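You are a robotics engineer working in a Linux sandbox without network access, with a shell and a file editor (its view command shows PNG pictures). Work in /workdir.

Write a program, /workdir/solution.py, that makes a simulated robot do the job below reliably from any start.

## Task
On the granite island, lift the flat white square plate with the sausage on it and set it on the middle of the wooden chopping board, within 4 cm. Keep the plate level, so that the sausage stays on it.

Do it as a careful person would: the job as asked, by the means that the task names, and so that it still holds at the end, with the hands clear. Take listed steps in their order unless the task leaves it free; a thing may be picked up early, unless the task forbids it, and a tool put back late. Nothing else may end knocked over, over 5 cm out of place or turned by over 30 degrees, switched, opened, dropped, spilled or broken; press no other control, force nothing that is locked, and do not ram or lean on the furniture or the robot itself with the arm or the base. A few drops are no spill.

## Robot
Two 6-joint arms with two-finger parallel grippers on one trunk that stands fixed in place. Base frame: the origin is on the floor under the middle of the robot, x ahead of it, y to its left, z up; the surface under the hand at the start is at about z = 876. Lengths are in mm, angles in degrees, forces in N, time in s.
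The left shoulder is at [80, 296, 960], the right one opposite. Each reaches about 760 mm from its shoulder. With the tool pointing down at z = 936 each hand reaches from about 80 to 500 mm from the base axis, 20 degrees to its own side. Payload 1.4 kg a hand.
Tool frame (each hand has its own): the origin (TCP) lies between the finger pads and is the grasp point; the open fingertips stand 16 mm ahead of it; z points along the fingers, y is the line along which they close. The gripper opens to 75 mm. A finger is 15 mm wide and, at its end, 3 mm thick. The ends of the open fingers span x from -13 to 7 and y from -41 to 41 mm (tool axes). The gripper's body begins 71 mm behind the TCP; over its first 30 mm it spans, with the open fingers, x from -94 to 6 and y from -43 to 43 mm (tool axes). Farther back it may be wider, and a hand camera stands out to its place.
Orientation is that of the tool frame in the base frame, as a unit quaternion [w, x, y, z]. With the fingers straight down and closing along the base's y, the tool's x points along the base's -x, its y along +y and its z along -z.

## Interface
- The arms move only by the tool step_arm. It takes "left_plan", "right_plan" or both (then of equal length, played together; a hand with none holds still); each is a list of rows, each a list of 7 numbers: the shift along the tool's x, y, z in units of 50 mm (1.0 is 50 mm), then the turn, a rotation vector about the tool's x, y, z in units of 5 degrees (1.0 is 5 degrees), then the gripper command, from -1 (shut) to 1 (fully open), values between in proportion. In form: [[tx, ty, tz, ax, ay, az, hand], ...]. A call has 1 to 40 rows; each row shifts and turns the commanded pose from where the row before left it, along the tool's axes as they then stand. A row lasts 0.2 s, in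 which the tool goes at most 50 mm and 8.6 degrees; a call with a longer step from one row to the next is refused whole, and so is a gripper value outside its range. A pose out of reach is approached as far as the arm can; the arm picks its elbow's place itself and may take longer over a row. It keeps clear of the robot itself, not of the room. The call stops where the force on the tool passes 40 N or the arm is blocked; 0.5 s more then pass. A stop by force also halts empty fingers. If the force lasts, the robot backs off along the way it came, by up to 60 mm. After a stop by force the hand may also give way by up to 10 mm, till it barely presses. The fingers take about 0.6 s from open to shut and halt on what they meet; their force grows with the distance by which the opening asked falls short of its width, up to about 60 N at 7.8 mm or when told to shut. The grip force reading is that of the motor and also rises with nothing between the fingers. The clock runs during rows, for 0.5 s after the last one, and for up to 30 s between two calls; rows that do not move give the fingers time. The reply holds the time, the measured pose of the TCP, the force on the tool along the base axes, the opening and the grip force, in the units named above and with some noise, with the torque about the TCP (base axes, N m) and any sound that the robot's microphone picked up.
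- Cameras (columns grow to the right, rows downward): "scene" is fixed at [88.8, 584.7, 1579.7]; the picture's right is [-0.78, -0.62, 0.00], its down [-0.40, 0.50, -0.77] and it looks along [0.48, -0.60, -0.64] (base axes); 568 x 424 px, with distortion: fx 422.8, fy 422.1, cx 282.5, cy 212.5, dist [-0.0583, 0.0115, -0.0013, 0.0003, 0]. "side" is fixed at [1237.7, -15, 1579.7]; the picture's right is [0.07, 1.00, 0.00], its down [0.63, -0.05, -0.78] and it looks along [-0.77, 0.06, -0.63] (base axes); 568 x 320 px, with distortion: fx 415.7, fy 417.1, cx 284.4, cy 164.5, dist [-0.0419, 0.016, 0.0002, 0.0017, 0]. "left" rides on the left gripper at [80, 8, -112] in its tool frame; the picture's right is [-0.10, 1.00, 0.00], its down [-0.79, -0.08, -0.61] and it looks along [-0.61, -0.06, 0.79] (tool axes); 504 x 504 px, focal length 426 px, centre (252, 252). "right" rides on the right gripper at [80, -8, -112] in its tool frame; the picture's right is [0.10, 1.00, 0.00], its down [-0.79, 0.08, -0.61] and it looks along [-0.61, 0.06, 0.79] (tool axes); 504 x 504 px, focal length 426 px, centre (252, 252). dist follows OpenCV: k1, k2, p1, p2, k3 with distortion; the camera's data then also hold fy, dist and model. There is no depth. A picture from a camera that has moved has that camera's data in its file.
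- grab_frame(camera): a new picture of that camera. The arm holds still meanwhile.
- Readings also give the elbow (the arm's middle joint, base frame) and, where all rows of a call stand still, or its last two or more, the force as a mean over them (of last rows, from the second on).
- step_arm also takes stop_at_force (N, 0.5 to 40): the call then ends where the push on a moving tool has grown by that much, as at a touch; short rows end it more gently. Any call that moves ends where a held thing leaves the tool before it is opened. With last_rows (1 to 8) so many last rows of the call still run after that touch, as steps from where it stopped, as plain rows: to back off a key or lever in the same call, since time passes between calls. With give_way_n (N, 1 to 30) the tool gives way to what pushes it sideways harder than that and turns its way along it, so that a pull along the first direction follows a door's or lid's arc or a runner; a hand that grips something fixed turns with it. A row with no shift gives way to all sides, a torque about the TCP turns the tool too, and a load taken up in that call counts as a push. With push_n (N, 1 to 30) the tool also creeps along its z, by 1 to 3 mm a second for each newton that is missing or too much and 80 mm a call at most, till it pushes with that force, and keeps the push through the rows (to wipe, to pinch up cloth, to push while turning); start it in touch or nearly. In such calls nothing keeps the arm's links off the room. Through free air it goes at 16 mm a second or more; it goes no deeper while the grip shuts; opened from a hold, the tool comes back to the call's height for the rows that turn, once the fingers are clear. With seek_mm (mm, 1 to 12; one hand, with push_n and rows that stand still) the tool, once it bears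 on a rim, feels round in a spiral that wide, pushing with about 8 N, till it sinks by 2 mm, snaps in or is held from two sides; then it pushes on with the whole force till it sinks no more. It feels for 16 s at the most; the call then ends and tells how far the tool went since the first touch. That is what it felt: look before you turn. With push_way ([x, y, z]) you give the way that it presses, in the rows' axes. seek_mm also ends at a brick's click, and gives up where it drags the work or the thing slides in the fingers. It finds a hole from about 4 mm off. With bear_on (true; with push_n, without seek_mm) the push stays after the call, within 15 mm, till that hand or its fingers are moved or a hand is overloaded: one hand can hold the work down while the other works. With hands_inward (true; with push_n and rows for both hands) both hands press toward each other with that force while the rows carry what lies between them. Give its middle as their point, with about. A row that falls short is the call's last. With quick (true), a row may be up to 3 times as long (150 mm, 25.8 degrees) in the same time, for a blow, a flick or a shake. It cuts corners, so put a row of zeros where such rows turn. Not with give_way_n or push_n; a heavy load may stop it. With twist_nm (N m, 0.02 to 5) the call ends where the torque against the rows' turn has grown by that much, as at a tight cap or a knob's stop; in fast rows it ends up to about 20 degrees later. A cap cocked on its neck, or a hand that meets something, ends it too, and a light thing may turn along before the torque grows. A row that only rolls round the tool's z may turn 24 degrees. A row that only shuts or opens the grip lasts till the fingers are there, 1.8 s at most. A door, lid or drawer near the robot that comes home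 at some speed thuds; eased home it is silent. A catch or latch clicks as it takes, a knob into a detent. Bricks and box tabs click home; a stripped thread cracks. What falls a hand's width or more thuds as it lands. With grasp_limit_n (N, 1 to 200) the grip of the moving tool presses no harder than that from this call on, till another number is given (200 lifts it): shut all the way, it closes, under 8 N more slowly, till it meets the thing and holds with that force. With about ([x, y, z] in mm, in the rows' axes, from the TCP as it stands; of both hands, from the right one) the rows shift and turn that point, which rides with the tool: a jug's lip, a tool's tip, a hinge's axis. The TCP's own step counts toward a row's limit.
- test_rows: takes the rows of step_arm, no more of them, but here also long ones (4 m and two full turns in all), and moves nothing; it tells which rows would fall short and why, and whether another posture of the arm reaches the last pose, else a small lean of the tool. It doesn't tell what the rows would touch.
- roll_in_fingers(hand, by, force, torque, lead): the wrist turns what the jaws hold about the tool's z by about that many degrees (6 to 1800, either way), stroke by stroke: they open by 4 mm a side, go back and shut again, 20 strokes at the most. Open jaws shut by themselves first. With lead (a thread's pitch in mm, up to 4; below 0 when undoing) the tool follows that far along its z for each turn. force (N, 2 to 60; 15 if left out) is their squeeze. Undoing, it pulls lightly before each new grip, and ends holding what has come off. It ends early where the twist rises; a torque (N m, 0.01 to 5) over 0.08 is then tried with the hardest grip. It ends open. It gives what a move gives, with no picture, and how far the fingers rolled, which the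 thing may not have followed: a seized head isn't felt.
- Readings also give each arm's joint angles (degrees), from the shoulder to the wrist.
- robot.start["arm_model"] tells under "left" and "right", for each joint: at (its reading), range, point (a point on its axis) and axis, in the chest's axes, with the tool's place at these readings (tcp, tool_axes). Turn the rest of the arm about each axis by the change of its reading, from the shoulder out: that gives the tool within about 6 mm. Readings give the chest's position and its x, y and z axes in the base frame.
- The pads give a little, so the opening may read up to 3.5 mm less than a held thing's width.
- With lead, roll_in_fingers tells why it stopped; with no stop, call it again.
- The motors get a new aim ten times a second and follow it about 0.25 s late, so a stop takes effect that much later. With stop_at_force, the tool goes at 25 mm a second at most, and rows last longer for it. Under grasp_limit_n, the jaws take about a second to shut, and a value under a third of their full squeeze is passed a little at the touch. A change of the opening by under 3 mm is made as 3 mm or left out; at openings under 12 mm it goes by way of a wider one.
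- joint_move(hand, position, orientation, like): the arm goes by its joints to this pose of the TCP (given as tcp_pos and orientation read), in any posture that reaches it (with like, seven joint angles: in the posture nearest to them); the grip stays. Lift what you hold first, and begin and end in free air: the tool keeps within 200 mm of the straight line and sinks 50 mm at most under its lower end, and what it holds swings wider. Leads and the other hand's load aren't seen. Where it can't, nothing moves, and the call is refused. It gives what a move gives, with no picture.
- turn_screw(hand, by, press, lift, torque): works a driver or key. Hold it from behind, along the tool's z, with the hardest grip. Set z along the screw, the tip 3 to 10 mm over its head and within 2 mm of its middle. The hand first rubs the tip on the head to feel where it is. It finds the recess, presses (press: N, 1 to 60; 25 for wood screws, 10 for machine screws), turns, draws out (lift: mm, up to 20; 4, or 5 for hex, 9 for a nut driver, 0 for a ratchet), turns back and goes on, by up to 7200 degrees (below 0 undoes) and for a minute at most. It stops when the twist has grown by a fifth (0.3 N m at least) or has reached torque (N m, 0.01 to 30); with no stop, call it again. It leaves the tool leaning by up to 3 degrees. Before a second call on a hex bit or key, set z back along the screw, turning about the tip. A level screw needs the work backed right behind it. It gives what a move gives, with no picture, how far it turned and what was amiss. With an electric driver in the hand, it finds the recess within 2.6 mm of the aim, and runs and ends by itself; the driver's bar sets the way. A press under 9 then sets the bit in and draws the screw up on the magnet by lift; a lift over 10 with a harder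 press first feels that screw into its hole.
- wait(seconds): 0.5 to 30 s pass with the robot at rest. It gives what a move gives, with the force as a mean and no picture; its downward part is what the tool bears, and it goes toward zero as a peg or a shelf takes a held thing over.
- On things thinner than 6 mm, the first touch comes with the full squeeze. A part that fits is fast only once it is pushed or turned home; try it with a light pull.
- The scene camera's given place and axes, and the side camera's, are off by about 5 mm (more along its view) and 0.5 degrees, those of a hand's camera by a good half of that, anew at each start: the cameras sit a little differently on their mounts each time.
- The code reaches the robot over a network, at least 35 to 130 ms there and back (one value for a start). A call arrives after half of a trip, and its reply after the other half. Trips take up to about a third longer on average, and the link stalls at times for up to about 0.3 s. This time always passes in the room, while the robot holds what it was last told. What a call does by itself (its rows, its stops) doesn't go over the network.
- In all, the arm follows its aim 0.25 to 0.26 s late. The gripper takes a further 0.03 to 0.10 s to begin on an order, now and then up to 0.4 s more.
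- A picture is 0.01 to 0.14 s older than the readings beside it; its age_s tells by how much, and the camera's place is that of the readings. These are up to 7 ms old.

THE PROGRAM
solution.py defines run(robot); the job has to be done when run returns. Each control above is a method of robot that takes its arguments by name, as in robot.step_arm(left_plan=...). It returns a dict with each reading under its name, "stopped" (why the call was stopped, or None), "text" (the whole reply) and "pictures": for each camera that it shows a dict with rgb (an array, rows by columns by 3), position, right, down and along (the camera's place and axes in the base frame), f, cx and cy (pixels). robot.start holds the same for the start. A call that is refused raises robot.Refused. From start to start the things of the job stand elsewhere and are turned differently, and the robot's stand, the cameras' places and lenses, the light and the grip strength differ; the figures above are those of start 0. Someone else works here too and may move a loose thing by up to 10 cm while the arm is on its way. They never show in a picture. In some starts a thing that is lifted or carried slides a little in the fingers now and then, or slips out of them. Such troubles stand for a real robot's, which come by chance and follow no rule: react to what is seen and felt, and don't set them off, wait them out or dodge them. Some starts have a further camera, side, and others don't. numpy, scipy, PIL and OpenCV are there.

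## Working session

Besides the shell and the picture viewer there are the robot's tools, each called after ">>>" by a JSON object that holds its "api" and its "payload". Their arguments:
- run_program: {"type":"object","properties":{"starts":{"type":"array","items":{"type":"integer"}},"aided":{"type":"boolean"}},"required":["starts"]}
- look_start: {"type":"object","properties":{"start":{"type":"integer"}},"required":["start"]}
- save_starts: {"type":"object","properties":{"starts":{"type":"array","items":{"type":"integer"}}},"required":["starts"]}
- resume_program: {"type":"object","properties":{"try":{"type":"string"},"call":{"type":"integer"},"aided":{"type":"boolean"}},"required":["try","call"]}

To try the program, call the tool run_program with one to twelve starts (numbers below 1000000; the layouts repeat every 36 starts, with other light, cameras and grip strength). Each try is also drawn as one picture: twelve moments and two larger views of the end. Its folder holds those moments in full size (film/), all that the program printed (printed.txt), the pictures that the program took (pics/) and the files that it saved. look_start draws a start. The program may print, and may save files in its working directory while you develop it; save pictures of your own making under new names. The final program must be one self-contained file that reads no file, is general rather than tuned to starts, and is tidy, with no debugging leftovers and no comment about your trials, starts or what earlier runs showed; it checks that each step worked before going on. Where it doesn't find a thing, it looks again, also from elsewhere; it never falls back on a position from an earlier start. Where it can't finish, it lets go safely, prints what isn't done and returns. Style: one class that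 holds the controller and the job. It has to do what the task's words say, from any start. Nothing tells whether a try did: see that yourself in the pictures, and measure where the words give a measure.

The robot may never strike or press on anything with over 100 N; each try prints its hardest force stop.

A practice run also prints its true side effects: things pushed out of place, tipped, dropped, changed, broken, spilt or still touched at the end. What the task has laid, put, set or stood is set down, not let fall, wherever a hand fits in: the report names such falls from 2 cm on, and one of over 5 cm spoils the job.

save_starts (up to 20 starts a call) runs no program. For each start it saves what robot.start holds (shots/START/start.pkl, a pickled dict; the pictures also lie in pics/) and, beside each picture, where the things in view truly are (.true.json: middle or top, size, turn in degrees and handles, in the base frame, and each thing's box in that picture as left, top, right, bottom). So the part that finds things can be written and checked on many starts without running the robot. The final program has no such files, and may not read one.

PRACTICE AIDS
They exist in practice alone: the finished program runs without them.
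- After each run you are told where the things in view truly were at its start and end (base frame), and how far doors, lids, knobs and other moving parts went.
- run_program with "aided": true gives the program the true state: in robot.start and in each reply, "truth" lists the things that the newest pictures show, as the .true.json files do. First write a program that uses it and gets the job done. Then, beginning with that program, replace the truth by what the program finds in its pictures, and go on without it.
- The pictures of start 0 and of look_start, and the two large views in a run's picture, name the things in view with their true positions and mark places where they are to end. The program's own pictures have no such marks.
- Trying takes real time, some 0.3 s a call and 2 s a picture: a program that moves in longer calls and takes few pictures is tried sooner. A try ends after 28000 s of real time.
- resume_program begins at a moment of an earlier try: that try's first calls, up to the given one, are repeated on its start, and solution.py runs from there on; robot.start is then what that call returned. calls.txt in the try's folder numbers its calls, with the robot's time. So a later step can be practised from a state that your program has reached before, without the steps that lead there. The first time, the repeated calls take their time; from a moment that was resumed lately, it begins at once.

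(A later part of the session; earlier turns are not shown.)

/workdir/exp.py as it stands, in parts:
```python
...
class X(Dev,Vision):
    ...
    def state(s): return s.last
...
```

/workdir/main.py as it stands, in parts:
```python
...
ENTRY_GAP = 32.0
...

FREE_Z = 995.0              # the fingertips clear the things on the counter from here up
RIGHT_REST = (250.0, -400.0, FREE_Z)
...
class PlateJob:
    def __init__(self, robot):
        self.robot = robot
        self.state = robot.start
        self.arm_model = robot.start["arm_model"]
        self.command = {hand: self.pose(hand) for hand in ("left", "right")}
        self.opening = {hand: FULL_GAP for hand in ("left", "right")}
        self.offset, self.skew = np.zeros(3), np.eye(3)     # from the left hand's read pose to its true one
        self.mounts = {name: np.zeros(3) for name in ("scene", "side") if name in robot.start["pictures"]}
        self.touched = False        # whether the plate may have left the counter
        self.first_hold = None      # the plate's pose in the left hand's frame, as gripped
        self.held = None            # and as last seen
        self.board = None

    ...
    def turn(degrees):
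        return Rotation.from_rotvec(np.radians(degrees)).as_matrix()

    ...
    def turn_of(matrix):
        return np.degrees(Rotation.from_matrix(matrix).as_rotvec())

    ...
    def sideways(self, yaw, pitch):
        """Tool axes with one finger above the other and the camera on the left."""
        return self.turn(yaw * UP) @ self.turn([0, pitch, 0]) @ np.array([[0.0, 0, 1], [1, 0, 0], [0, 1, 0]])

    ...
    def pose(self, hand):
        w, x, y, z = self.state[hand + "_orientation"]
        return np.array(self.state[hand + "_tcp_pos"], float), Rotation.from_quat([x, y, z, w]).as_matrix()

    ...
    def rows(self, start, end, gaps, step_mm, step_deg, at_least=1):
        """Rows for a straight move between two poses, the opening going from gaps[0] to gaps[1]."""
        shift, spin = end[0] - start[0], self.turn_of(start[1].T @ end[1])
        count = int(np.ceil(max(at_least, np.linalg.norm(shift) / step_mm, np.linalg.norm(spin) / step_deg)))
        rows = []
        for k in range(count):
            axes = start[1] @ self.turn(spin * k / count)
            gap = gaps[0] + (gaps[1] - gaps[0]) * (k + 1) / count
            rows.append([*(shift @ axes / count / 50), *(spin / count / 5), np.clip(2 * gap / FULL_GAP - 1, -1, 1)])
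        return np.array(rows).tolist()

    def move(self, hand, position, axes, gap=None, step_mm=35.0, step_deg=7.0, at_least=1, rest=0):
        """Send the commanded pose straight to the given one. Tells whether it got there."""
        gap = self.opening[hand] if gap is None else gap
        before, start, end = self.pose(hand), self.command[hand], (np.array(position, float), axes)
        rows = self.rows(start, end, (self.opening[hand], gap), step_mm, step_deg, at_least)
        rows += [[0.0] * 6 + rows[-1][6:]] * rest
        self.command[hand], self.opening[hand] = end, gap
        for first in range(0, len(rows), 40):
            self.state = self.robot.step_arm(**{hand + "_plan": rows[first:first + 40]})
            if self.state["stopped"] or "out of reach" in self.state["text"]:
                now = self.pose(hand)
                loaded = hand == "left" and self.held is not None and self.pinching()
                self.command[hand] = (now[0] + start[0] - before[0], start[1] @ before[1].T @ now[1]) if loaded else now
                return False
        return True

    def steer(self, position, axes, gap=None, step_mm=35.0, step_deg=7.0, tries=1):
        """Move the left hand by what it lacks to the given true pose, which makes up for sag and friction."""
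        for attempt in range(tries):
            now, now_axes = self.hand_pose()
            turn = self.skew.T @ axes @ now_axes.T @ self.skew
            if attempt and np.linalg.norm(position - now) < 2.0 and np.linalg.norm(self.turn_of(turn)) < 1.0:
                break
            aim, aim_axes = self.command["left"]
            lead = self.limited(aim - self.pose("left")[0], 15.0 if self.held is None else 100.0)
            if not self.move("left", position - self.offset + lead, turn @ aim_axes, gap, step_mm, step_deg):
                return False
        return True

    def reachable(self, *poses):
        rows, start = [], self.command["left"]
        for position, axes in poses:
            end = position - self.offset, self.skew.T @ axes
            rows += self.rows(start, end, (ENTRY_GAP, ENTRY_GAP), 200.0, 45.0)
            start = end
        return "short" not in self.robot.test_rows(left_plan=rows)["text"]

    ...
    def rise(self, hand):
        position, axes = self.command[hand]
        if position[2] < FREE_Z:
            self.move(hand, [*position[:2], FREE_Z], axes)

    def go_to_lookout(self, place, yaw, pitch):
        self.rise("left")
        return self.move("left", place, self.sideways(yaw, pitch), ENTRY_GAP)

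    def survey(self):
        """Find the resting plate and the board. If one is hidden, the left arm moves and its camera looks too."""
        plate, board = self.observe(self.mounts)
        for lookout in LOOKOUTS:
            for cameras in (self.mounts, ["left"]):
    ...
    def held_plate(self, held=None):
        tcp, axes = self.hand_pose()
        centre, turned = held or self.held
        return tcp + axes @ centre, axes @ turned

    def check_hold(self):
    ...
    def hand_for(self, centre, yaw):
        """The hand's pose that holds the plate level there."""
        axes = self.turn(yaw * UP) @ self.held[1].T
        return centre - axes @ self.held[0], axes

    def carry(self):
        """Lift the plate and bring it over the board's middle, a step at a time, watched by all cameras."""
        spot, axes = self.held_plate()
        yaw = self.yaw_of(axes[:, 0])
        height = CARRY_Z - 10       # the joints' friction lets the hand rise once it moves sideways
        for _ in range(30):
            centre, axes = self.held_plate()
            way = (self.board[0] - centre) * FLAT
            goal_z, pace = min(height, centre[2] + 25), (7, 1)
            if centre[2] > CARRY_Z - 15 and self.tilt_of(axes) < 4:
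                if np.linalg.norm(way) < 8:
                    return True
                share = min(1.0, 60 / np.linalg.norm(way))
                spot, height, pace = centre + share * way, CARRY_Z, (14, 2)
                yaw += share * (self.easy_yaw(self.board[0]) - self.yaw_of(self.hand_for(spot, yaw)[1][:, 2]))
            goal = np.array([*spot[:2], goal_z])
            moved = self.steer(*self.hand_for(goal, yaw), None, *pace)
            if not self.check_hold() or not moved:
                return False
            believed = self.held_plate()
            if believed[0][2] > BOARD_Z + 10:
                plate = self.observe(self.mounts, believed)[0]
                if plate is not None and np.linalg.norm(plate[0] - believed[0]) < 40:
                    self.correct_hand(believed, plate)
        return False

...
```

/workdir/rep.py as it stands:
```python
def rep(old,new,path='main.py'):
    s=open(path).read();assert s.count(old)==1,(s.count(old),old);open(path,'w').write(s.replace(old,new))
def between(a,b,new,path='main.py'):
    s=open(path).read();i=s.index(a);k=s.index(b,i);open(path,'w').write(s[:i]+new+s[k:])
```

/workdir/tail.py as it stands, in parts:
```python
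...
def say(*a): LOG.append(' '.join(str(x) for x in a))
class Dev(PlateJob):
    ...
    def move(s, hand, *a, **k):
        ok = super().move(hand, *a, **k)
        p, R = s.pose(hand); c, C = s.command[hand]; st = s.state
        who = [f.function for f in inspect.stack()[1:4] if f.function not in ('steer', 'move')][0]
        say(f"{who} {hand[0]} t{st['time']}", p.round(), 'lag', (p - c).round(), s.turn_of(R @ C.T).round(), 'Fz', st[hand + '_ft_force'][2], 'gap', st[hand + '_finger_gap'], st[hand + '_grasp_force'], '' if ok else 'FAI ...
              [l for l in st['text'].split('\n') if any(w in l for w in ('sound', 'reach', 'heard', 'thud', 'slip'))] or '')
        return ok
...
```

```bash
cd /workdir && cat runs/010_start40/dev.txt | cut -c1-220 | head -120
```

```text
rise r t1.4 [ 400. -300.  993.] lag [-0. -0. -2.] [0. 0. 0.] Fz -3.4 gap 74.9 0.1  
work r t3.3 [ 250. -401.  995.] lag [-0. -1. -0.] [-0.  1. -0.] Fz 2.5 gap 74.9 0.1  
   #0 scene plate [ 626. -131.  938.] [-0.2  0.6  0.9] s1.00 a1.00   TRUE [628.0, -137.0, 925.0] 90.0 0
   #0 scene board [830. 253. 936.] [ 0.2  0.  82.1] s1.00 a1.00   TRUE [836.0, 243.0, 936.0] 82.0 None
rise l t5.2 [300. 242. 990.] lag [-1.  0. -5.] [ 0.  1. -0.] Fz -2.3 gap 74.9 0.2  
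go_to_lookout l t9.2 [ 330.  201. 1030.] lag [-0.  1. -0.] [0. 0. 0.] Fz 1.2 gap 31.7 0.0  
grip (1, -8)
pick l t11.5 [ 484.  -26. 1065.] lag [0. 4. 3.] [-1. -1.  1.] Fz -4.1 gap 31.7 0.1  
   #1 left plate [ 626. -158.  955.] [-8.4 -0.4  1.7] s0.59 a0.88  tool [-114.    6.  191.] TRUE [628.0, -137.0, 925.0] 90.0 0
pick l t13.6 [ 483. -143.  965.] lag [0. 4. 3.] [ 0.  0. -0.] Fz 0.2 gap 31.7 0.0  
   #2 left plate [ 622. -137.  938.] [-0.7  0.5  0.4] s0.48 a1.00  tool [ 12.  41. 134.] TRUE [628.0, -137.0, 925.0] 90.0 0
pick l t14.8 [ 489. -148.  950.] lag [-1.  2.  7.] [ 0. -0.  0.] Fz 1.2 gap 31.7 0.1  
pick l t15.6 [ 490. -148.  950.] lag [-2.  0. 10.] [-0. -1.  1.] Fz 3.4 gap 31.7 0.0  
pick l t16.4 [ 491. -149.  950.] lag [-2. -2. 13.] [-1. -2.  1.] Fz 1.5 gap 31.4 0.0  
   #3 left plate [ 627. -129.  937.] [-0.   0.   0.5] s0.43 a0.95  tool [ 19.  51. 123.] TRUE [628.0, -137.0, 925.0] 90.0 0
pick l t18.2 [ 526. -151.  950.] lag [-7. -9. 19.] [-2. -2. -1.] Fz 1.5 gap 31.4 0.1  
pick l t19.0 [ 529. -150.  950.] lag [ -7. -12.  19.] [-2. -1. -1.] Fz 1.2 gap 31.4 0.1  
   #4 left plate [ 626. -130.  936.] [ 0.2 -0.3  0.8] s0.38 a1.00  tool [18. 36. 88.] TRUE [628.0, -137.0, 925.0] 90.0 0
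pick l t21.3 [ 532. -146.  942.] lag [-3. -7. 19.] [-2. -2. -0.] Fz 2.8 gap 2.9 53.4  
   #5 left plate [ 629. -132.  938.] [ 0.5  0.9 -0.4] s0.28 a0.85  tool [10. 46. 85.] d[ 0.5  0.9 -1.2] TRUE [633.0, -137.0, 927.0] 90.0 1
carry l t22.9 [ 532. -146.  944.] lag [-2. -6. -2.] [-1. -1. -1.] Fz -3.0 gap 2.9 53.0  
   #6 left plate [ 629. -131.  941.] [0.5 1.3 0. ] s0.27 a0.84  tool [11. 46. 86.] d[-0.1  0.3  0.4] TRUE [633.0, -137.0, 927.0] 90.0 2
carry l t24.5 [ 532. -145.  947.] lag [ -2.  -5. -20.] [-0.  1. -0.] Fz -3.6 gap 2.9 53.1  
   #7 left plate [ 628. -129.  943.] [0.9 1.8 0.4] s0.26 a0.84  tool [12. 45. 85.] d[-0.1  0.6  0.8] TRUE [632.0, -136.0, 928.0] 90.0 2
carry l t26.0 [ 531. -144.  951.] lag [ -3.  -2. -36.] [ 2.  3. -1.] Fz -4.7 gap 2.9 52.8  
   #8 left plate [ 627. -129.  945.] [ 1.9  2.6 -0.4] s0.26 a0.82  tool [12. 44. 86.] d[-0.1  0.9  0.7] TRUE [632.0, -135.0, 930.0] 89.0 3
carry l t27.6 [ 530. -144.  952.] lag [ -6.   1. -50.] [ 4.  5. -1.] Fz -5.4 gap 2.9 52.9  
   #9 left plate [ 626. -131.  947.] [ 2.1  2.4 -1.2] s0.26 a0.80  tool [11. 45. 86.] d[-0.1  0.8  0.2] TRUE [632.0, -134.0, 930.0] 89.0 4
   #10 scene plate [ 629. -128.  942.] [ 1.7  3.7 -0.4] s0.93 a1.00   TRUE [632.0, -134.0, 930.0] 89.0 4
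   #10 scene board [830. 253. 936.] [ 0.1  0.  82.1] s1.00 a1.00   TRUE [836.0, 243.0, 936.0] 82.0 None
carry l t30.3 [ 528. -149.  962.] lag [ -7.   1. -58.] [ 5.  7. -3.] Fz -3.4 gap 2.9 52.8  
   #11 left plate [ 627. -133.  954.] [ 1.4  2.2 -1.1] s0.25 a0.78  tool [11. 44. 86.] d[0.1 1.1 0.6] TRUE [631.0, -140.0, 941.0] 89.0 2
   #12 scene plate [ 628. -133.  953.] [ 1.5  2.3 -0.7] s0.93 a1.00   TRUE [631.0, -140.0, 941.0] 89.0 2
   #12 scene board [830. 253. 936.] [ 0.1  0.  82.1] s1.00 a1.00   TRUE [836.0, 243.0, 936.0] 82.0 None
carry l t32.2 [ 531. -150.  970.] lag [ -4.   0. -58.] [ 5.  7. -3.] Fz -5.4 gap 2.9 52.5  
   #13 left plate [ 631. -135.  965.] [ 0.4 -0.2 -1.1] s0.24 a0.76  tool [11. 44. 86.] d[0.1 1.  0.1] TRUE [634.0, -141.0, 953.0] 89.0 1
   #14 scene plate [ 631. -134.  964.] [ 0.5 -0.1 -0.1] s0.93 a1.00   TRUE [634.0, -141.0, 953.0] 89.0 1
   #14 scene board [830. 253. 936.] [ 0.1  0.  82.1] s1.00 a1.00   TRUE [836.0, 243.0, 936.0] 82.0 None
carry l t34.5 [ 555. -102.  966.] lag [ -8.  -2. -63.] [ 6.  7. -2.] Fz -4.9 gap 2.9 52.6  
   #15 left plate [655. -84. 961.] [-0.8  0.3  0.3] s0.28 a0.86  tool [ 8. 44. 86.] d[-1.3  1.3 -1.4] TRUE [655.0, -95.0, 947.0] 89.0 1
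   #16 scene plate [652. -88. 959.] [-0.9  0.7 -0.4] s0.92 a1.00   TRUE [655.0, -95.0, 947.0] 89.0 1
   #16 scene board [830. 253. 936.] [ 0.1  0.  82.1] s1.00 a1.00   TRUE [836.0, 243.0, 936.0] 82.0 None
carry l t36.5 [561. -95. 976.] lag [ -8.  -2. -68.] [ 5.  8. -2.] Fz -7.1 gap 2.9 53.0  
   #17 left plate [659. -83. 969.] [-0.2  0.3  0.1] s0.28 a0.85  tool [ 7. 44. 86.] d[-1.2  1.2 -1.8] TRUE [661.0, -90.0, 958.0] 89.0 0
   #18 scene plate [658. -83. 970.] [-0.4  0.4 -0.3] s0.92 a1.00   TRUE [662.0, -90.0, 958.0] 89.0 0
   #18 scene board [830. 253. 936.] [ 0.1  0.  82.1] s1.00 a1.00   TRUE [836.0, 243.0, 936.0] 82.0 None
carry l t38.8 [589. -45. 982.] lag [ -7.  -2. -66.] [ 5.  8. -2.] Fz -6.3 gap 2.9 52.9  
   #19 left plate [686. -29. 976.] [0.2 0.3 2.2] s0.28 a0.86  tool [ 8. 45. 86.] d[-1.3  1.3 -1.6] TRUE [689.0, -37.0, 962.0] 91.0 0
   #20 scene plate [686. -30. 974.] [0.1 1.  1.7] s0.91 a1.00   TRUE [689.0, -37.0, 962.0] 91.0 0
   #20 scene board [830. 253. 936.] [ 0.1  0.  82.1] s0.88 a1.00   TRUE [836.0, 243.0, 936.0] 82.0 None
carry l t41.0 [614.   8. 980.] lag [-10.  -2. -68.] [ 5. 10. -2.] Fz -6.1 gap 2.9 53.3  
   #21 left plate [710.  25. 971.] [-0.1  1.1  3.6] s0.28 a0.86  tool [ 8. 45. 86.] d[-1.3  1.2 -1.3] TRUE [714.0, 17.0, 958.0] 93.0 1
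   #22 scene plate [710.  24. 969.] [-0.6  1.8  2.9] s0.91 a1.00   TRUE [714.0, 17.0, 958.0] 93.0 1
   #22 scene board [830. 253. 936.] [ 0.1  0.  82. ] s0.81 a1.00   TRUE [836.0, 243.0, 936.0] 82.0 None
carry l t43.3 [643.  60. 977.] lag [ -9.  -2. -73.] [ 4. 11. -2.] Fz -4.4 gap 2.9 53.0  
   #23 left plate [739.  77. 968.] [-0.8  1.1  3.6] s0.26 a0.82  tool [ 8. 45. 86.] d[-1.1  1.3 -1.5] TRUE [743.0, 69.0, 955.0] 93.0 2
   #24 scene plate [738.  78. 966.] [-1.2  1.6  3.3] s0.91 a1.00   TRUE [743.0, 69.0, 955.0] 93.0 2
   #24 scene board [830. 253. 936.] [ 0.   0.  81.9] s0.73 a1.00   TRUE [836.0, 243.0, 936.0] 82.0 None
carry l t46.1 [666. 113. 968.] lag [ -9.  -2. -73.] [ 4. 11. -2.] Fz -1.5 gap 2.9 53.6 FAIL stopped in row 5 (left hand): the arm was blocked; the commanded pose is now the measured one 
   #25 left plate [761. 131. 956.] [0.1 2.3 4.6] s0.28 a0.85  tool [ 8. 45. 86.] d[-1.5  0.7 -1.3] TRUE [766.0, 123.0, 949.0] 94.0 2
set_down l t47.5 [665. 112. 965.] lag [-10.  -2. -75.] [ 4. 11. -2.] Fz 0.1 gap 2.9 53.5  
set_down l t50.7 [664. 111. 960.] lag [-2. -1. -7.] [ 1.  0. -1.] Fz 5.7 gap 2.9 53.2  
set_down l t52.1 [663. 111. 958.] lag [-3. -1.  6.] [ 1. -1. -1.] Fz 8.5 gap 2.9 53.1  
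let_go l t54.0 [661. 112. 950.] lag [ -5.  -0. -15.] [ 1.  1. -0.] Fz 4.4 gap 31.9 0.0  
withdraw l t55.8 [622. 101. 951.] lag [  3.   8. -18.] [1. 2. 1.] Fz 0.6 gap 32.6 1.5  
withdraw l t57.2 [598.  86. 990.] lag [ -3.   1. -64.] [ 4. 10. -1.] Fz -2.8 gap 32.4 0.1  
go_to_lookout l t59.5 [ 330.  202. 1026.] lag [ 0.  2. -4.] [ 3.  9. -1.] Fz 1.9 gap 32.4 0.1  
   #26 scene plate [718. 123. 956.] [0.4 0.8 5.6] s1.00 a1.00   TRUE [724.0, 114.0, 947.0] 95.0 0
   #26 scene board [830. 253. 936.] [ 0.   0.  81.9] s0.72 a1.00   TRUE [836.0, 243.0, 936.0] 82.0 None
go_to_lookout l t60.8 [ 330.  202. 1026.] lag [ 0.  2. -4.] [ 3.  9. -1.] Fz 1.1 gap 32.4 0.1  
grip (6, 0)
pick l t62.8 [ 563.  174. 1059.] lag [  3.  -4. -39.] [ 4.  8. -1.] Fz -2.2 gap 32.4 0.1  
   #27 left plate [701. 130. 962.] [-0.3  4.2  5.2] s0.53 a0.84  tool [-74.  14. 157.] TRUE [724.0, 114.0, 947.0] 95.0 0
pick l t64.4 [561. 110. 989.] lag [ -6.   1. -40.] [ 3.  9. -1.] Fz 2.9 gap 32.4 0.1  
   #28 left plate [714. 125. 949.] [ 0.4 -0.4  5. ] s0.43 a0.90  tool [  0.  55. 133.] TRUE [724.0, 114.0, 947.0] 95.0 0
pick l t65.7 [564. 111. 954.] lag [-11.   2. -41.] [ 3.  8. -1.] Fz 3.6 gap 32.4 0.0  
pick l t66.5 [564. 112. 950.] lag [-13.   3. -44.] [ 3.  9. -1.] Fz -0.5 gap 32.4 0.0  
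pick l t67.2 [564. 112. 950.] lag [-13.   3. -44.] [ 3.  9. -1.] Fz 1.6 gap 32.4 0.0  
   #29 left plate [715. 121. 955.] [ 0.8 -0.1  4.7] s0.24 a0.66  tool [ -4.  80. 112.] TRUE [724.0, 114.0, 947.0] 95.0 0
pick l t68.9 [593. 106. 949.] lag [-19.  -5. -38.] [ 3.  8. -1.] Fz 3.5 gap 32.2 0.2  
pick l t69.7 [594. 107. 948.] lag [-20.  -7. -37.] [ 3.  7. -2.] Fz 3.3 gap 32.2 0.0  
   #30 left plate [720. 126. 957.] [0.8 1.1 5.5] s0.21 a0.71  tool [ 8. 67. 88.] TRUE [726.0, 114.0, 947.0] 95.0 0
pick l t72.0 [600. 114. 934.] lag [-15.   2. -42.] [ 3.  8. -1.] Fz 2.5 gap 0.0 40.9  
let_go l t73.9 [602. 114. 947.] lag [-1. -1.  7.] [ 0. -1. -0.] Fz 5.6 gap 31.4 0.0  
withdraw l t75.7 [566.  98. 947.] lag [ 4. 11.  2.] [-1. -0.  2.] Fz 3.8 gap 31.7 0.0  
withdraw l t77.1 [539.  80. 978.] lag [ -6.   5. -53.] [ 5.  9. -0.] Fz -3.8 gap 32.4 0.0  
go_to_lookout l t79.2 [ 331.  204. 1027.] lag [ 1.  4. -3.] [ 3.  8. -1.] Fz 2.2 gap 32.4 0.0  
   #31 scene plate [722. 124. 956.] [0.3 0.9 5.2] s1.00 a1.00   TRUE [727.0, 116.0, 947.0] 95.0 0
   #31 scene board [830. 253. 936.] [ 0.   0.  81.8] s0.72 a1.00   TRUE [836.0, 243.0, 936.0] 82.0 None
go_to_lookout l t80.5 [ 331.  204. 1027.] lag [ 1.  4. -3.] [ 3.  8. -1.] Fz 1.9 gap 32.4 0.1  
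grip (5, 0)
pick l t82.6 [ 546.  186. 1057.] lag [  1.  -3. -39.] [ 4.  9. -1.] Fz -3.8 gap 32.4 0.1  
   #32 left plate [745. 120. 950.] [ 0.5 -0.6  5.9] s0.66 a0.94  tool [-86.  35. 195.] TRUE [727.0, 116.0, 947.0] 95.0 0
pick l t84.5 [576. 107. 963.] lag [-10.   2. -42.] [ 3.  8. -1.] Fz 3.3 gap 32.4 0.1  
   #33 left plate [718. 118. 959.] [-0.2  1.   4.5] s0.28 a0.80  tool [ -7.  66. 131.] TRUE [727.0, 116.0, 947.0] 95.0 0
pick l t85.6 [580. 106. 949.] lag [-15.   4. -35.] [ 3.  7. -1.] Fz 3.5 gap 32.4 0.0  
pick l t86.3 [582. 105. 948.] lag [-16.   5. -35.] [ 3.  7. -0.] Fz 2.4 gap 32.4 0.1  
pick l t87.1 [582. 105. 949.] lag [-15.   5. -34.] [4. 7. 0.] Fz 1.3 gap 32.4 0.1  
   #34 left plate [721. 125. 956.] [0.3 1.  4.6] s0.24 a0.67  tool [ -4.  75. 118.] TRUE [727.0, 116.0, 947.0] 95.0 0
pick l t88.8 [613.  91. 948.] lag [-22. -12. -31.] [ 3.  6. -2.] Fz 3.8 gap 31.9 0.0  
pick l t89.6 [616.  92. 948.] lag [-21. -17. -29.] [ 2.  6. -3.] Fz 5.0 gap 31.9 0.1  
   #35 left plate [722. 125. 959.] [1.4 0.4 4.4] s0.16 a0.38 INVALID tool [15. 62. 88.] TRUE [745.0, 116.0, 947.0] 99.0 0
withdraw l t91.6 [594.  85. 949.] lag [ -2.   4. -32.] [ 2.  5. -0.] Fz 1.4 gap 32.2 0.1  
withdraw l t92.9 [ 578.   69. 1006.] lag [ -1.  -1. -61.] [ 4. 10. -1.] Fz -2.6 gap 32.4 0.1  
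go_to_lookout l t95.3 [ 331.  203. 1028.] lag [ 1.  3. -2.] [ 3.  9. -1.] Fz 2.6 gap 32.4 0.0  
   #36 scene plate [740. 125. 956.] [0.6 1.  8.8] s1.00 a1.00   TRUE [745.0, 116.0, 947.0] 98.0 0
   #36 scene board [830. 253. 936.] [ 0.   0.  81.9] s0.69 a1.00   TRUE [836.0, 243.0, 936.0] 82.0 None
go_to_lookout l t96.6 [ 331.  203. 1028.] lag [ 1.  3. -2.] [ 3.  9. -1.] Fz 0.6 gap 32.4 0.1  
grip (9, 0)
pick l t98.8 [ 576.  163. 1046.] lag [  1.  -5. -41.] [ 3.  8. -1.] Fz -3.8 gap 32.4 0.0  
   #37 left plate [744. 132. 954.] [0.7 0.6 9.5] s0.49 a0.84  tool [-71.  27. 179.] TRUE [745.0, 116.0, 947.0] 98.0 0
pick l t100.5 [591. 101. 955.] lag [-13.   2. -50.] [ 3.  9. -1.] Fz 0.9 gap 32.4 0.1  
   #38 left plate [738. 121. 958.] [0.5 0.8 8.8] s0.26 a0.69  tool [ -9.  76. 129.] TRUE [745.0, 116.0, 947.0] 98.0 0
pick l t101.7 [600.  98. 947.] lag [-15.   4. -35.] [3. 7. 0.] Fz 4.7 gap 32.2 0.2  
pick l t102.5 [602.  96. 947.] lag [-16.   3. -34.] [3. 6. 0.] Fz 2.7 gap 32.2 0.0  
pick l t103.3 [603.  96. 947.] lag [-15.   2. -34.] [3. 6. 0.] Fz 2.2 gap 32.2 0.1  
   #39 left plate [740. 124. 956.] [0.3 1.3 8.6] s0.20 a0.56  tool [ -3.  74. 118.] TRUE [745.0, 116.0, 947.0] 98.0 0
pick l t105.2 [634.  84. 947.] lag [-21. -15. -31.] [ 3.  6. -1.] Fz 6.8 gap 32.2 0.1  
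pick l t105.9 [635.  85. 947.] lag [-21. -20. -28.] [ 2.  6. -3.] Fz 5.2 gap 31.9 0.2  
   #40 left plate [739. 125. 958.] [1.7 0.5 8.4] s0.15 a0.35 INVALID tool [15. 62. 88.] TRUE [761.0, 118.0, 947.0] 103.0 0
```

```bash
cd /workdir && cp main.py main_v2.py && python3 - <<'EOF'
from rep import *
between('    def move(self, hand, position', '    def steer(self', '''    def eased(self, end):
        """The left hand's command with some of its lead taken back, if the load leaves the hand far below it.

        A call that ends so far behind counts as blocked. The joints' friction holds the hand meanwhile.
        """
        (position, axes), (aim, aim_axes) = self.pose("left"), self.command["left"]
        behind = end[0][2] - position[2] - min(self.offset[2], 0.0)
        share = np.clip((behind - MOST_LAG) / max(aim[2] - position[2], MOST_LAG), 0.0, 0.3) * (self.held is not None)
        return end[0] - share * (aim - position), self.turn(-share * self.turn_of(aim_axes @ axes.T)) @ end[1]

    def move(self, hand, position, axes, gap=None, step_mm=35.0, step_deg=7.0, at_least=1, rest=0):
        """Send the commanded pose straight to the given one. Tells whether it got there."""
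        old_gap = self.opening[hand]
        gap = old_gap if gap is None else gap
        before, start, end = self.pose(hand), self.command[hand], (np.array(position, float), axes)
        last = self.eased(end) if hand == "left" else end
        easing = self.rows(end, last, (gap, gap), 12.0, 2.0, 0)
        rows = self.rows(self.sent[hand], start, (old_gap, old_gap), 12.0, 2.0, 0)
        rows += self.rows(start, end, (old_gap, gap), step_mm, step_deg, at_least)
        rows += [[0.0] * 6 + rows[-1][6:]] * (2 if easing else rest) + easing
        self.command[hand], self.sent[hand], self.opening[hand] = end, last, gap
        for first in range(0, len(rows), 40):
            self.state = self.robot.step_arm(**{hand + "_plan": rows[first:first + 40]})
            if self.state["stopped"] or "out of reach" in self.state["text"]:
                # The robot takes the pose at the stop as its command, and a loaded hand sinks from there.
                now = self.pose(hand)
                if hand == "left" and self.held is not None:
                    now = np.array([*now[0][:2], max(now[0][2], before[0][2])]), before[1]
                self.command[hand] = self.sent[hand] = now
                return False
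        return True

''')
rep('''        count = int(np.ceil(max(at_least, np.linalg.norm(shift) / step_mm, np.linalg.norm(spin) / step_deg)))''',
'''        count = int(np.ceil(max(at_least, np.linalg.norm(shift) / step_mm, np.linalg.norm(spin) / step_deg) - 1e-6))''')
rep('''        self.opening = {hand''','''        self.sent = dict(self.command)      # what the robot was told last, see eased
        self.opening = {hand''')
rep('''FREE_Z = 995.0 ''','''MOST_LAG = 66.0             # of the loaded hand under its command, at the end of a call

FREE_Z = 995.0 ''')
rep('''        rows, start = [], self.command["left"]''','''        rows, start = [], self.sent["left"]''')
rep('''        self.rise("left")
        return self.move("left", place, self.sideways(yaw, pitch), ENTRY_GAP)
''','''        self.rise("left")
        self.move("left", place, self.sideways(yaw, pitch), ENTRY_GAP)
        (position, axes), (aim, aim_axes) = self.pose("left"), self.command["left"]
        if np.linalg.norm(aim - position) > 15 or np.linalg.norm(self.turn_of(aim_axes @ axes.T)) > 3:
            # The free hand follows closely, so the command was reckoned wrongly after a stop.
            self.command["left"] = self.sent["left"] = position, axes
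''')
rep('''            moved = self.steer(*self.hand_for(goal, yaw), None, *pace)
            if not self.check_hold() or not moved:
                return False
''','''            stops += not self.steer(*self.hand_for(goal, yaw), None, *pace)
            if not self.check_hold() or stops > 2:
                return False
''')
rep('''        for _ in range(30):
            centre, axes = self.held_plate()''','''        stops = 0
        for _ in range(40):
            centre, axes = self.held_plate()''')
rep('''        say(f"{who} {hand[0]} t{st['time']}", p.round(), 'lag', (p - c).round(),''','''        say(f"{who} {hand[0]} t{st['time']}", p.round(), 'lag', (p - c).round(), f"e{np.linalg.norm(c - s.sent[hand][0]):.0f} oz{s.offset[2]:.0f}",''','tail.py')
EOF
cat main.py tail.py > solution.py
```

```text
(no output)
```

>>> {"api": "run_program", "payload": {"starts": [40,45,59,67], "aided": true}}

```text
start 40: the program ran to its end; ended at 94 s after 98 calls; force stops 0; side effects: none; picture: runs/016_start40/film.png
truly, at the start (base frame, mm): square plate middle [628.0, -137.0, 925.0], turned 90.0 degrees; board top [836.0, 243.0, 936.0], turned 82.0 degrees; onion middle [553.0, -324.0, 947.0], turned 109.0 degrees; spice dish middle [317.0, 410.0, 930.0], turned 90.0 degrees; bay leaf middle [342.0, 437.0, 935.0], turned 48.0 degrees; bay leaf middle [306.0, 445.0, 936.0], turned 108.0 degrees; onion middle [617.0, -380.0, 952.0], turned 89.0 degrees; smoked sausage middle [626.0, -138.0, 934.0]; tomato middle [707.0, -298.0, 948.0]; utensil crock middle [440.0, 520.0, 994.0], turned 90.0 degrees; square bowl middle [625.0, -531.0, 945.0], turned 84.0 degrees; vegetable cupboard drawer middle [695.0, -117.0, 758.0], slid to 0.0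 (shut 0.0, open 370.0); tomato middle [775.0, -410.0, 947.0]
truly, at the end (base frame, mm): square plate middle [836.0, 242.0, 947.0], turned 97.0 degrees; board top [836.0, 243.0, 936.0], turned 82.0 degrees; spice dish middle [317.0, 410.0, 930.0], turned 90.0 degrees; bay leaf middle [342.0, 437.0, 935.0], turned 48.0 degrees; bay leaf middle [306.0, 445.0, 936.0], turned 108.0 degrees; onion middle [553.0, -324.0, 947.0], turned 109.0 degrees; utensil crock middle [440.0, 520.0, 994.0], turned 90.0 degrees; onion middle [617.0, -380.0, 952.0], turned 89.0 degrees; square bowl middle [625.0, -531.0, 945.0], turned 84.0 degrees
truly, parts that move: vegetable cupboard drawer slides from 0 (shut) to 370 (open) mm: 0 at the start, 0 to 0 on the way, 0 at the end
Done: the plate stands 0 mm from the board's middle.

start 45: the program ran to its end; ended at 68 s after 60 calls; force stops 0; side effects: none; picture: runs/016_start45/film.png
truly, at the start (base frame, mm): square plate middle [628.0, -137.0, 925.0], turned 90.0 degrees; board top [689.0, 204.0, 936.0], turned -13.0 degrees; spice dish middle [317.0, 410.0, 930.0], turned 90.0 degrees; onion middle [553.0, -324.0, 947.0], turned 109.0 degrees; bay leaf middle [342.0, 437.0, 935.0], turned 48.0 degrees; bay leaf middle [306.0, 445.0, 936.0], turned 108.0 degrees; onion middle [617.0, -380.0, 952.0], turned 89.0 degrees; smoked sausage middle [626.0, -138.0, 934.0]; tomato middle [707.0, -298.0, 948.0]; utensil crock middle [440.0, 520.0, 994.0], turned 90.0 degrees; square bowl middle [625.0, -531.0, 945.0], turned 84.0 degrees; vegetable cupboard drawer middle [695.0, -117.0, 758.0], slid to 0.0 (shut 0.0, open 370.0); wooden board middle [689.0, 204.0, 925.0], turned -13.0 degrees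; tomato middle [775.0, -410.0, 947.0]
truly, at the end (base frame, mm): square plate middle [690.0, 209.0, 947.0], turned 95.0 degrees; board top [689.0, 204.0, 936.0], turned -13.0 degrees; spice dish middle [317.0, 410.0, 930.0], turned 90.0 degrees; bay leaf middle [342.0, 437.0, 935.0], turned 48.0 degrees; bay leaf middle [306.0, 445.0, 936.0], turned 108.0 degrees; onion middle [553.0, -324.0, 947.0], turned 109.0 degrees; utensil crock middle [440.0, 520.0, 994.0], turned 90.0 degrees; smoked sausage middle [688.0, 207.0, 956.0]; wooden board middle [689.0, 204.0, 925.0], turned -13.0 degrees; onion middle [617.0, -380.0, 952.0], turned 89.0 degrees; square bowl middle [625.0, -531.0, 945.0], turned 84.0 degrees
truly, parts that move: vegetable cupboard drawer slides from 0 (shut) to 370 (open) mm: 0 at the start, 0 to 0 on the way, 0 at the end
Done: the plate stands 4 mm from the board's middle.

start 59: the program ran to its end; ended at 62 s after 61 calls; force stops 0; side effects: none; picture: runs/016_start59/film.png
truly, at the start (base frame, mm): square plate middle [628.0, -137.0, 925.0], turned 90.0 degrees; board top [663.0, 215.0, 936.0], turned -70.0 degrees; onion middle [553.0, -324.0, 947.0], turned 109.0 degrees; spice dish middle [317.0, 410.0, 930.0], turned 90.0 degrees; bay leaf middle [306.0, 445.0, 936.0], turned 108.0 degrees; onion middle [617.0, -380.0, 952.0], turned 89.0 degrees; smoked sausage middle [626.0, -138.0, 934.0]; tomato middle [707.0, -298.0, 948.0]; utensil crock middle [440.0, 520.0, 994.0], turned 90.0 degrees; square bowl middle [625.0, -531.0, 945.0], turned 84.0 degrees; wooden board middle [663.0, 215.0, 925.0], turned -70.0 degrees; vegetable cupboard drawer middle [695.0, -117.0, 758.0], slid to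 0.0 (shut 0.0, open 370.0); tomato middle [775.0, -410.0, 947.0]
truly, at the end (base frame, mm): square plate middle [663.0, 215.0, 947.0], turned 94.0 degrees; board top [663.0, 215.0, 936.0], turned -71.0 degrees; spice dish middle [317.0, 410.0, 930.0], turned 90.0 degrees; bay leaf middle [306.0, 445.0, 936.0], turned 108.0 degrees; onion middle [553.0, -324.0, 947.0], turned 109.0 degrees; smoked sausage middle [660.0, 213.0, 956.0]; utensil crock middle [440.0, 520.0, 994.0], turned 90.0 degrees; wooden board middle [663.0, 215.0, 925.0], turned -71.0 degrees; onion middle [617.0, -380.0, 952.0], turned 89.0 degrees; square bowl middle [625.0, -531.0, 945.0], turned 84.0 degrees
truly, parts that move: vegetable cupboard drawer slides from 0 (shut) to 370 (open) mm: 0 at the start, 0 to 0 on the way, 0 at the end
Done: the plate stands 1 mm from the board's middle.

start 67: the program ran to its end; ended at 63 s after 62 calls; force stops 0; side effects: none; picture: runs/016_start67/film.png
truly, at the start (base frame, mm): square plate middle [628.0, -137.0, 925.0], turned 90.0 degrees; board top [684.0, 207.0, 936.0], turned -107.0 degrees; onion middle [553.0, -324.0, 947.0], turned 109.0 degrees; spice dish middle [317.0, 410.0, 930.0], turned 90.0 degrees; bay leaf middle [342.0, 437.0, 935.0], turned 48.0 degrees; bay leaf middle [306.0, 445.0, 936.0], turned 108.0 degrees; onion middle [617.0, -380.0, 952.0], turned 89.0 degrees; smoked sausage middle [626.0, -138.0, 934.0]; tomato middle [707.0, -298.0, 948.0]; utensil crock middle [440.0, 520.0, 994.0], turned 90.0 degrees; square bowl middle [625.0, -531.0, 945.0], turned 84.0 degrees; vegetable cupboard drawer middle [695.0, -117.0, 758.0], slid to 0.0 (shut 0.0, open 370.0); wooden board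 middle [684.0, 207.0, 925.0], turned -107.0 degrees; tomato middle [775.0, -410.0, 947.0]
truly, at the end (base frame, mm): square plate middle [681.0, 210.0, 947.0], turned 92.0 degrees; board top [684.0, 207.0, 936.0], turned -107.0 degrees; spice dish middle [317.0, 410.0, 930.0], turned 90.0 degrees; bay leaf middle [342.0, 437.0, 935.0], turned 48.0 degrees; bay leaf middle [306.0, 445.0, 936.0], turned 108.0 degrees; onion middle [553.0, -324.0, 947.0], turned 109.0 degrees; utensil crock middle [440.0, 520.0, 994.0], turned 90.0 degrees; smoked sausage middle [679.0, 209.0, 956.0]; wooden board middle [684.0, 207.0, 925.0], turned -107.0 degrees; onion middle [617.0, -380.0, 952.0], turned 89.0 degrees; square bowl middle [625.0, -531.0, 945.0], turned 84.0 degrees
truly, parts that move: vegetable cupboard drawer slides from 0 (shut) to 370 (open) mm: 0 at the start, 0 to 0 on the way, 0 at the end
Done: the plate stands 4 mm from the board's middle.
```

View /workdir/runs/016_start40/film.png

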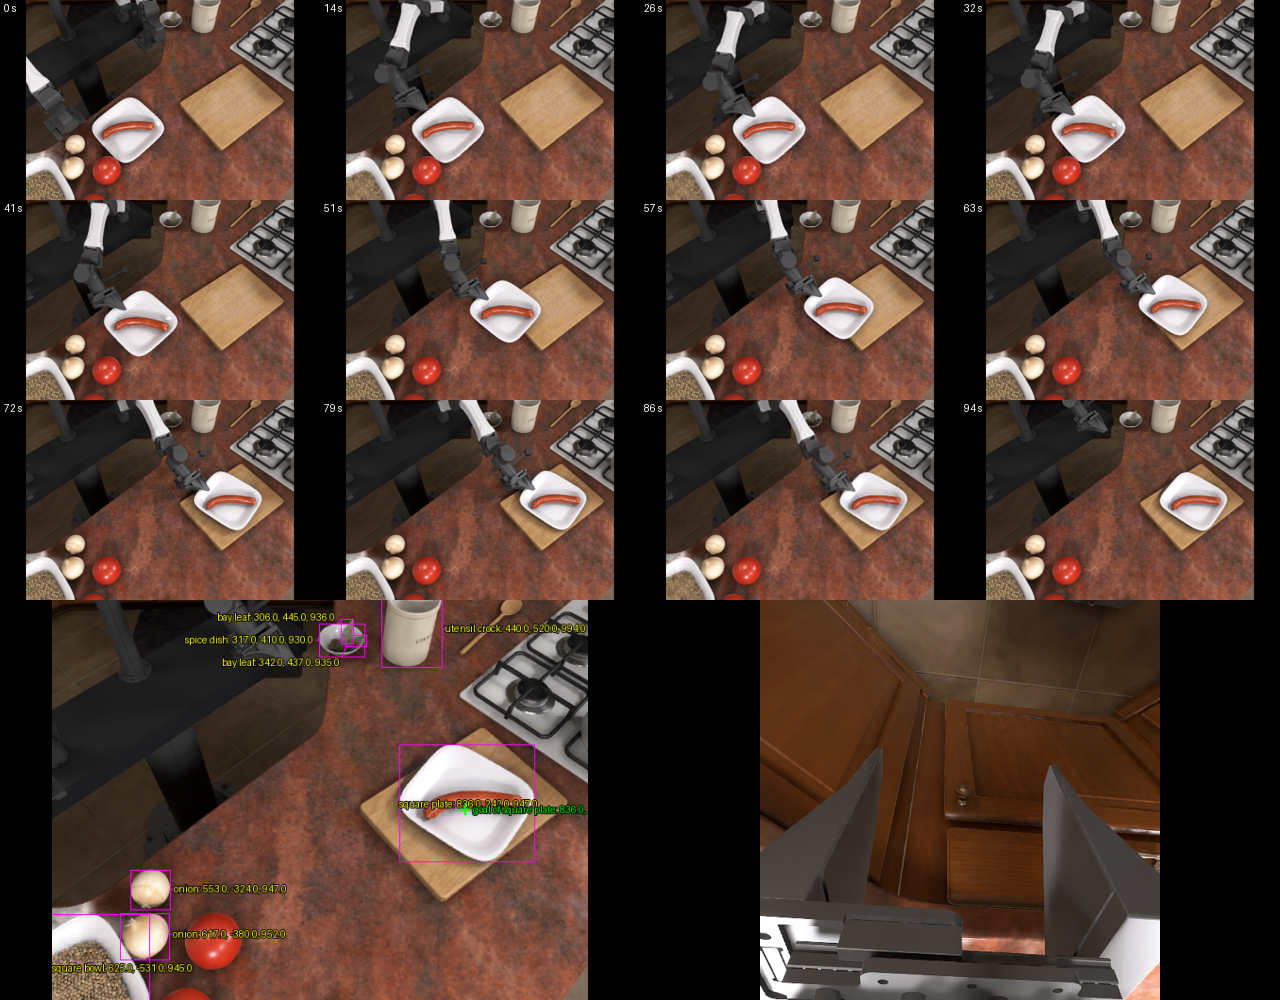

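```bash
cd /workdir && grep -v "scene board" runs/016_start40/dev.txt | grep -v " left plate" | sed -n '14,200p' | cut -c1-170
```

```text
pick l t20.8 [ 532. -146.  940.] lag [-2. -7. 18.] e0 oz-4 [-2. -2. -0.] Fz 3.4 gap 2.9 53.3  
carry l t22.3 [ 533. -145.  945.] lag [-2. -6. -1.] e0 oz-4 [-1. -1. -0.] Fz -2.1 gap 2.9 53.1  
carry l t23.8 [ 532. -144.  948.] lag [ -3.  -4. -19.] e0 oz-4 [ 0.  1. -1.] Fz -4.3 gap 2.9 52.7  
carry l t25.1 [ 530. -145.  950.] lag [ -5.  -3. -34.] e0 oz-4 [ 2.  4. -1.] Fz -3.6 gap 2.9 53.0  
carry l t26.5 [ 532. -144.  950.] lag [ -5.  -1. -49.] e0 oz-4 [ 3.  5. -1.] Fz -4.6 gap 2.9 53.0  
   #10 scene plate [ 630. -129.  941.] [ 1.4  2.7 -0.1] s0.92 a0.99   TRUE [633.0, -136.0, 929.0] 89.0 3
carry l t29.2 [ 529. -146.  952.] lag [ -6.  -0. -67.] e8 oz-8 [ 6.  8. -3.] Fz -4.1 gap 2.9 52.5  
carry l t31.7 [ 530. -146.  966.] lag [ -6.  -0. -71.] e20 oz-8 [ 6.  8. -2.] Fz -4.1 gap 2.9 53.4  
   #13 scene plate [ 633. -132.  959.] [ 0.4  0.6 -0.9] s0.93 a1.00   TRUE [636.0, -138.0, 948.0] 89.0 0
carry l t34.3 [ 526. -147.  963.] lag [ -6.  -0. -79.] e19 oz-10 [ 8.  9. -3.] Fz -3.5 gap 2.9 52.7  
   #15 scene plate [ 628. -132.  955.] [ 1.3  1.  -1. ] s0.93 a1.00   TRUE [632.0, -139.0, 944.0] 89.0 1
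carry l t37.1 [ 526. -148.  973.] lag [ -6.  -1. -77.] e24 oz-10 [ 8.  8. -3.] Fz -3.3 gap 2.9 53.0  
   #17 scene plate [ 628. -133.  966.] [ 0.1 -0.1 -0.8] s0.93 a1.00   TRUE [631.0, -140.0, 955.0] 89.0 1
carry l t40.5 [550. -98. 973.] lag [-10.  -3. -76.] e21 oz-11 [ 7.  9. -3.] Fz -4.4 gap 2.9 52.9  
   #19 scene plate [649. -85. 965.] [-0.4  0.8  0.5] s0.93 a1.00   TRUE [653.0, -91.0, 954.0] 90.0 1
carry l t43.8 [577. -47. 980.] lag [-11.  -3. -78.] e23 oz-10 [ 7. 10. -3.] Fz -4.7 gap 2.9 53.3  
   #21 scene plate [676. -32. 970.] [-0.8  1.7  1.5] s0.93 a1.00   TRUE [680.0, -39.0, 959.0] 91.0 1
carry l t47.2 [605.   5. 978.] lag [-12.  -3. -82.] e24 oz-10 [ 6. 11. -3.] Fz -3.7 gap 2.9 53.4  
   #23 scene plate [704.  21. 968.] [-0.4  1.7  2.7] s0.92 a1.00   TRUE [708.0, 14.0, 956.0] 92.0 1
carry l t50.8 [633.  56. 978.] lag [-12.  -3. -86.] e25 oz-11 [ 5. 12. -2.] Fz -5.2 gap 2.9 52.8  
   #25 scene plate [731.  74. 966.] [-0.7  1.5  4.2] s0.91 a1.00   TRUE [736.0, 66.0, 956.0] 94.0 1
carry l t55.1 [658. 107. 969.] lag [ 0.  0. -8.] e0 oz-12 [1. 2. 0.] Fz -0.9 gap 2.9 53.2 FAIL stopped in row 13 (left hand): the arm was blocked; the commanded pose is n
   #27 scene plate [756. 126. 959.] [-0.2  1.8  4.5] s0.91 a1.00   TRUE [761.0, 117.0, 949.0] 94.0 1
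carry l t56.8 [658. 107. 971.] lag [ -4.   0. -20.] e0 oz-10 [ 1.  4. -0.] Fz -2.4 gap 2.9 53.6  
   #29 scene plate [756. 125. 960.] [0.2 2.6 4.4] s0.91 a1.00   TRUE [761.0, 117.0, 949.0] 94.0 2
carry l t58.7 [660. 106. 971.] lag [ -7.  -1. -30.] e0 oz-10 [ 1.  6. -1.] Fz -3.6 gap 2.9 52.8  
   #31 scene plate [758. 124. 961.] [-0.   2.4  4.6] s0.91 a1.00   TRUE [762.0, 117.0, 949.0] 94.0 2
carry l t60.9 [686. 155. 970.] lag [-10.  -2. -41.] e0 oz-10 [ 1.  7. -0.] Fz -4.3 gap 2.9 52.9  
   #33 scene plate [784. 175. 960.] [0.1 1.9 6.6] s0.90 a1.00   TRUE [788.0, 166.0, 949.0] 96.0 1
carry l t62.8 [688. 158. 971.] lag [-11.  -2. -52.] e0 oz-11 [ 2.  9. -0.] Fz -1.6 gap 2.9 53.4  
   #35 scene plate [786. 177. 960.] [0.2 2.1 6.3] s0.90 a1.00   TRUE [790.0, 169.0, 949.0] 96.0 1
carry l t65.2 [690. 158. 972.] lag [-12.  -1. -63.] e8 oz-12 [ 2. 11. -0.] Fz -4.1 gap 2.9 52.8  
   #37 scene plate [787. 178. 960.] [0.5 2.1 6.3] s0.90 a1.00   TRUE [791.0, 169.0, 949.0] 96.0 1
carry l t68.0 [691. 159. 974.] lag [-12.   0. -73.] e19 oz-12 [ 2. 12. -0.] Fz -2.9 gap 2.9 52.9  
   #39 scene plate [788. 180. 962.] [0.4 1.5 6.7] s0.90 a1.00   TRUE [793.0, 171.0, 952.0] 96.0 1
carry l t71.6 [719. 210. 980.] lag [-13.   0. -77.] e22 oz-13 [ 1. 13. -0.] Fz -2.2 gap 2.9 52.8  
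   #41 scene plate [816. 231. 968.] [-1.   1.3  7.7] s0.89 a1.00   TRUE [821.0, 222.0, 957.0] 97.0 2
carry l t74.9 [731. 231. 969.] lag [  0.   0. -11.] e0 oz-14 [ 1.  2. -0.] Fz -1.4 gap 2.9 53.4 FAIL stopped in row 8 (left hand): the arm was blocked; the commanded pose
   #43 scene plate [828. 253. 959.] [0.  1.6 7.6] s0.89 a1.00   TRUE [833.0, 244.0, 948.0] 97.0 1
carry l t76.7 [731. 232. 971.] lag [ -3.   1. -23.] e0 oz-12 [ 1.  3. -0.] Fz -2.9 gap 2.9 53.5  
   #45 scene plate [828. 253. 959.] [0.2 1.8 7.5] s0.89 a1.00   TRUE [833.0, 244.0, 949.0] 97.0 1
carry l t78.3 [731. 232. 974.] lag [ -7.   1. -34.] e0 oz-13 [ 1.  5. -0.] Fz -3.6 gap 2.9 53.1  
   #47 scene plate [828. 253. 960.] [0.1 2.7 7.6] s0.89 a1.00   TRUE [833.0, 244.0, 950.0] 97.0 2
carry l t80.1 [733. 231. 974.] lag [ -8.   0. -44.] e0 oz-13 [ 1.  7. -0.] Fz -1.1 gap 2.9 53.2  
   #49 scene plate [829. 253. 960.] [0.  2.4 7.6] s0.89 a1.00   TRUE [834.0, 243.0, 949.0] 97.0 2
carry l t82.9 [733. 230. 970.] lag [ 0.  0. -4.] e0 oz-13 [ 0.  0. -0.] Fz -1.2 gap 2.9 52.9 FAIL stopped in row 6 (left hand): the arm was blocked; the commanded pose is
set_down l t84.3 [733. 230. 967.] lag [-0.  0. -5.] e0 oz-13 [ 0.  1. -1.] Fz 2.3 gap 2.9 53.1  
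set_down l t85.1 [733. 231. 966.] lag [ 0.  0. -2.] e0 oz-13 [ 0.  0. -0.] Fz 2.1 gap 2.9 52.7  
set_down l t86.2 [733. 230. 966.] lag [0. 0. 6.] e0 oz-13 [ 0. -0. -0.] Fz 3.3 gap 2.9 52.8  
let_go l t88.2 [737. 231. 977.] lag [ 2. -0.  5.] e0 oz-13 [-0. -2. -0.] Fz -1.0 gap 31.7 0.1  
withdraw l t90.0 [695. 216. 977.] lag [5. 4. 1.] e0 oz-13 [-0. -1. -0.] Fz 0.8 gap 31.7 0.0  
withdraw l t91.3 [ 673.  204. 1051.] lag [  1.   1. -11.] e0 oz-13 [ 0.  1. -1.] Fz -3.0 gap 31.7 0.0  
go_to_lookout l t93.9 [ 333.  204. 1030.] lag [3. 4. 0.] e0 oz-13 [-1. -1. -0.] Fz 1.6 gap 31.7 0.0  
   #51 scene plate [831. 252. 956.] [0.4 0.7 7.4] s1.00 a1.00   TRUE [836.0, 242.0, 947.0] 97.0 0
```

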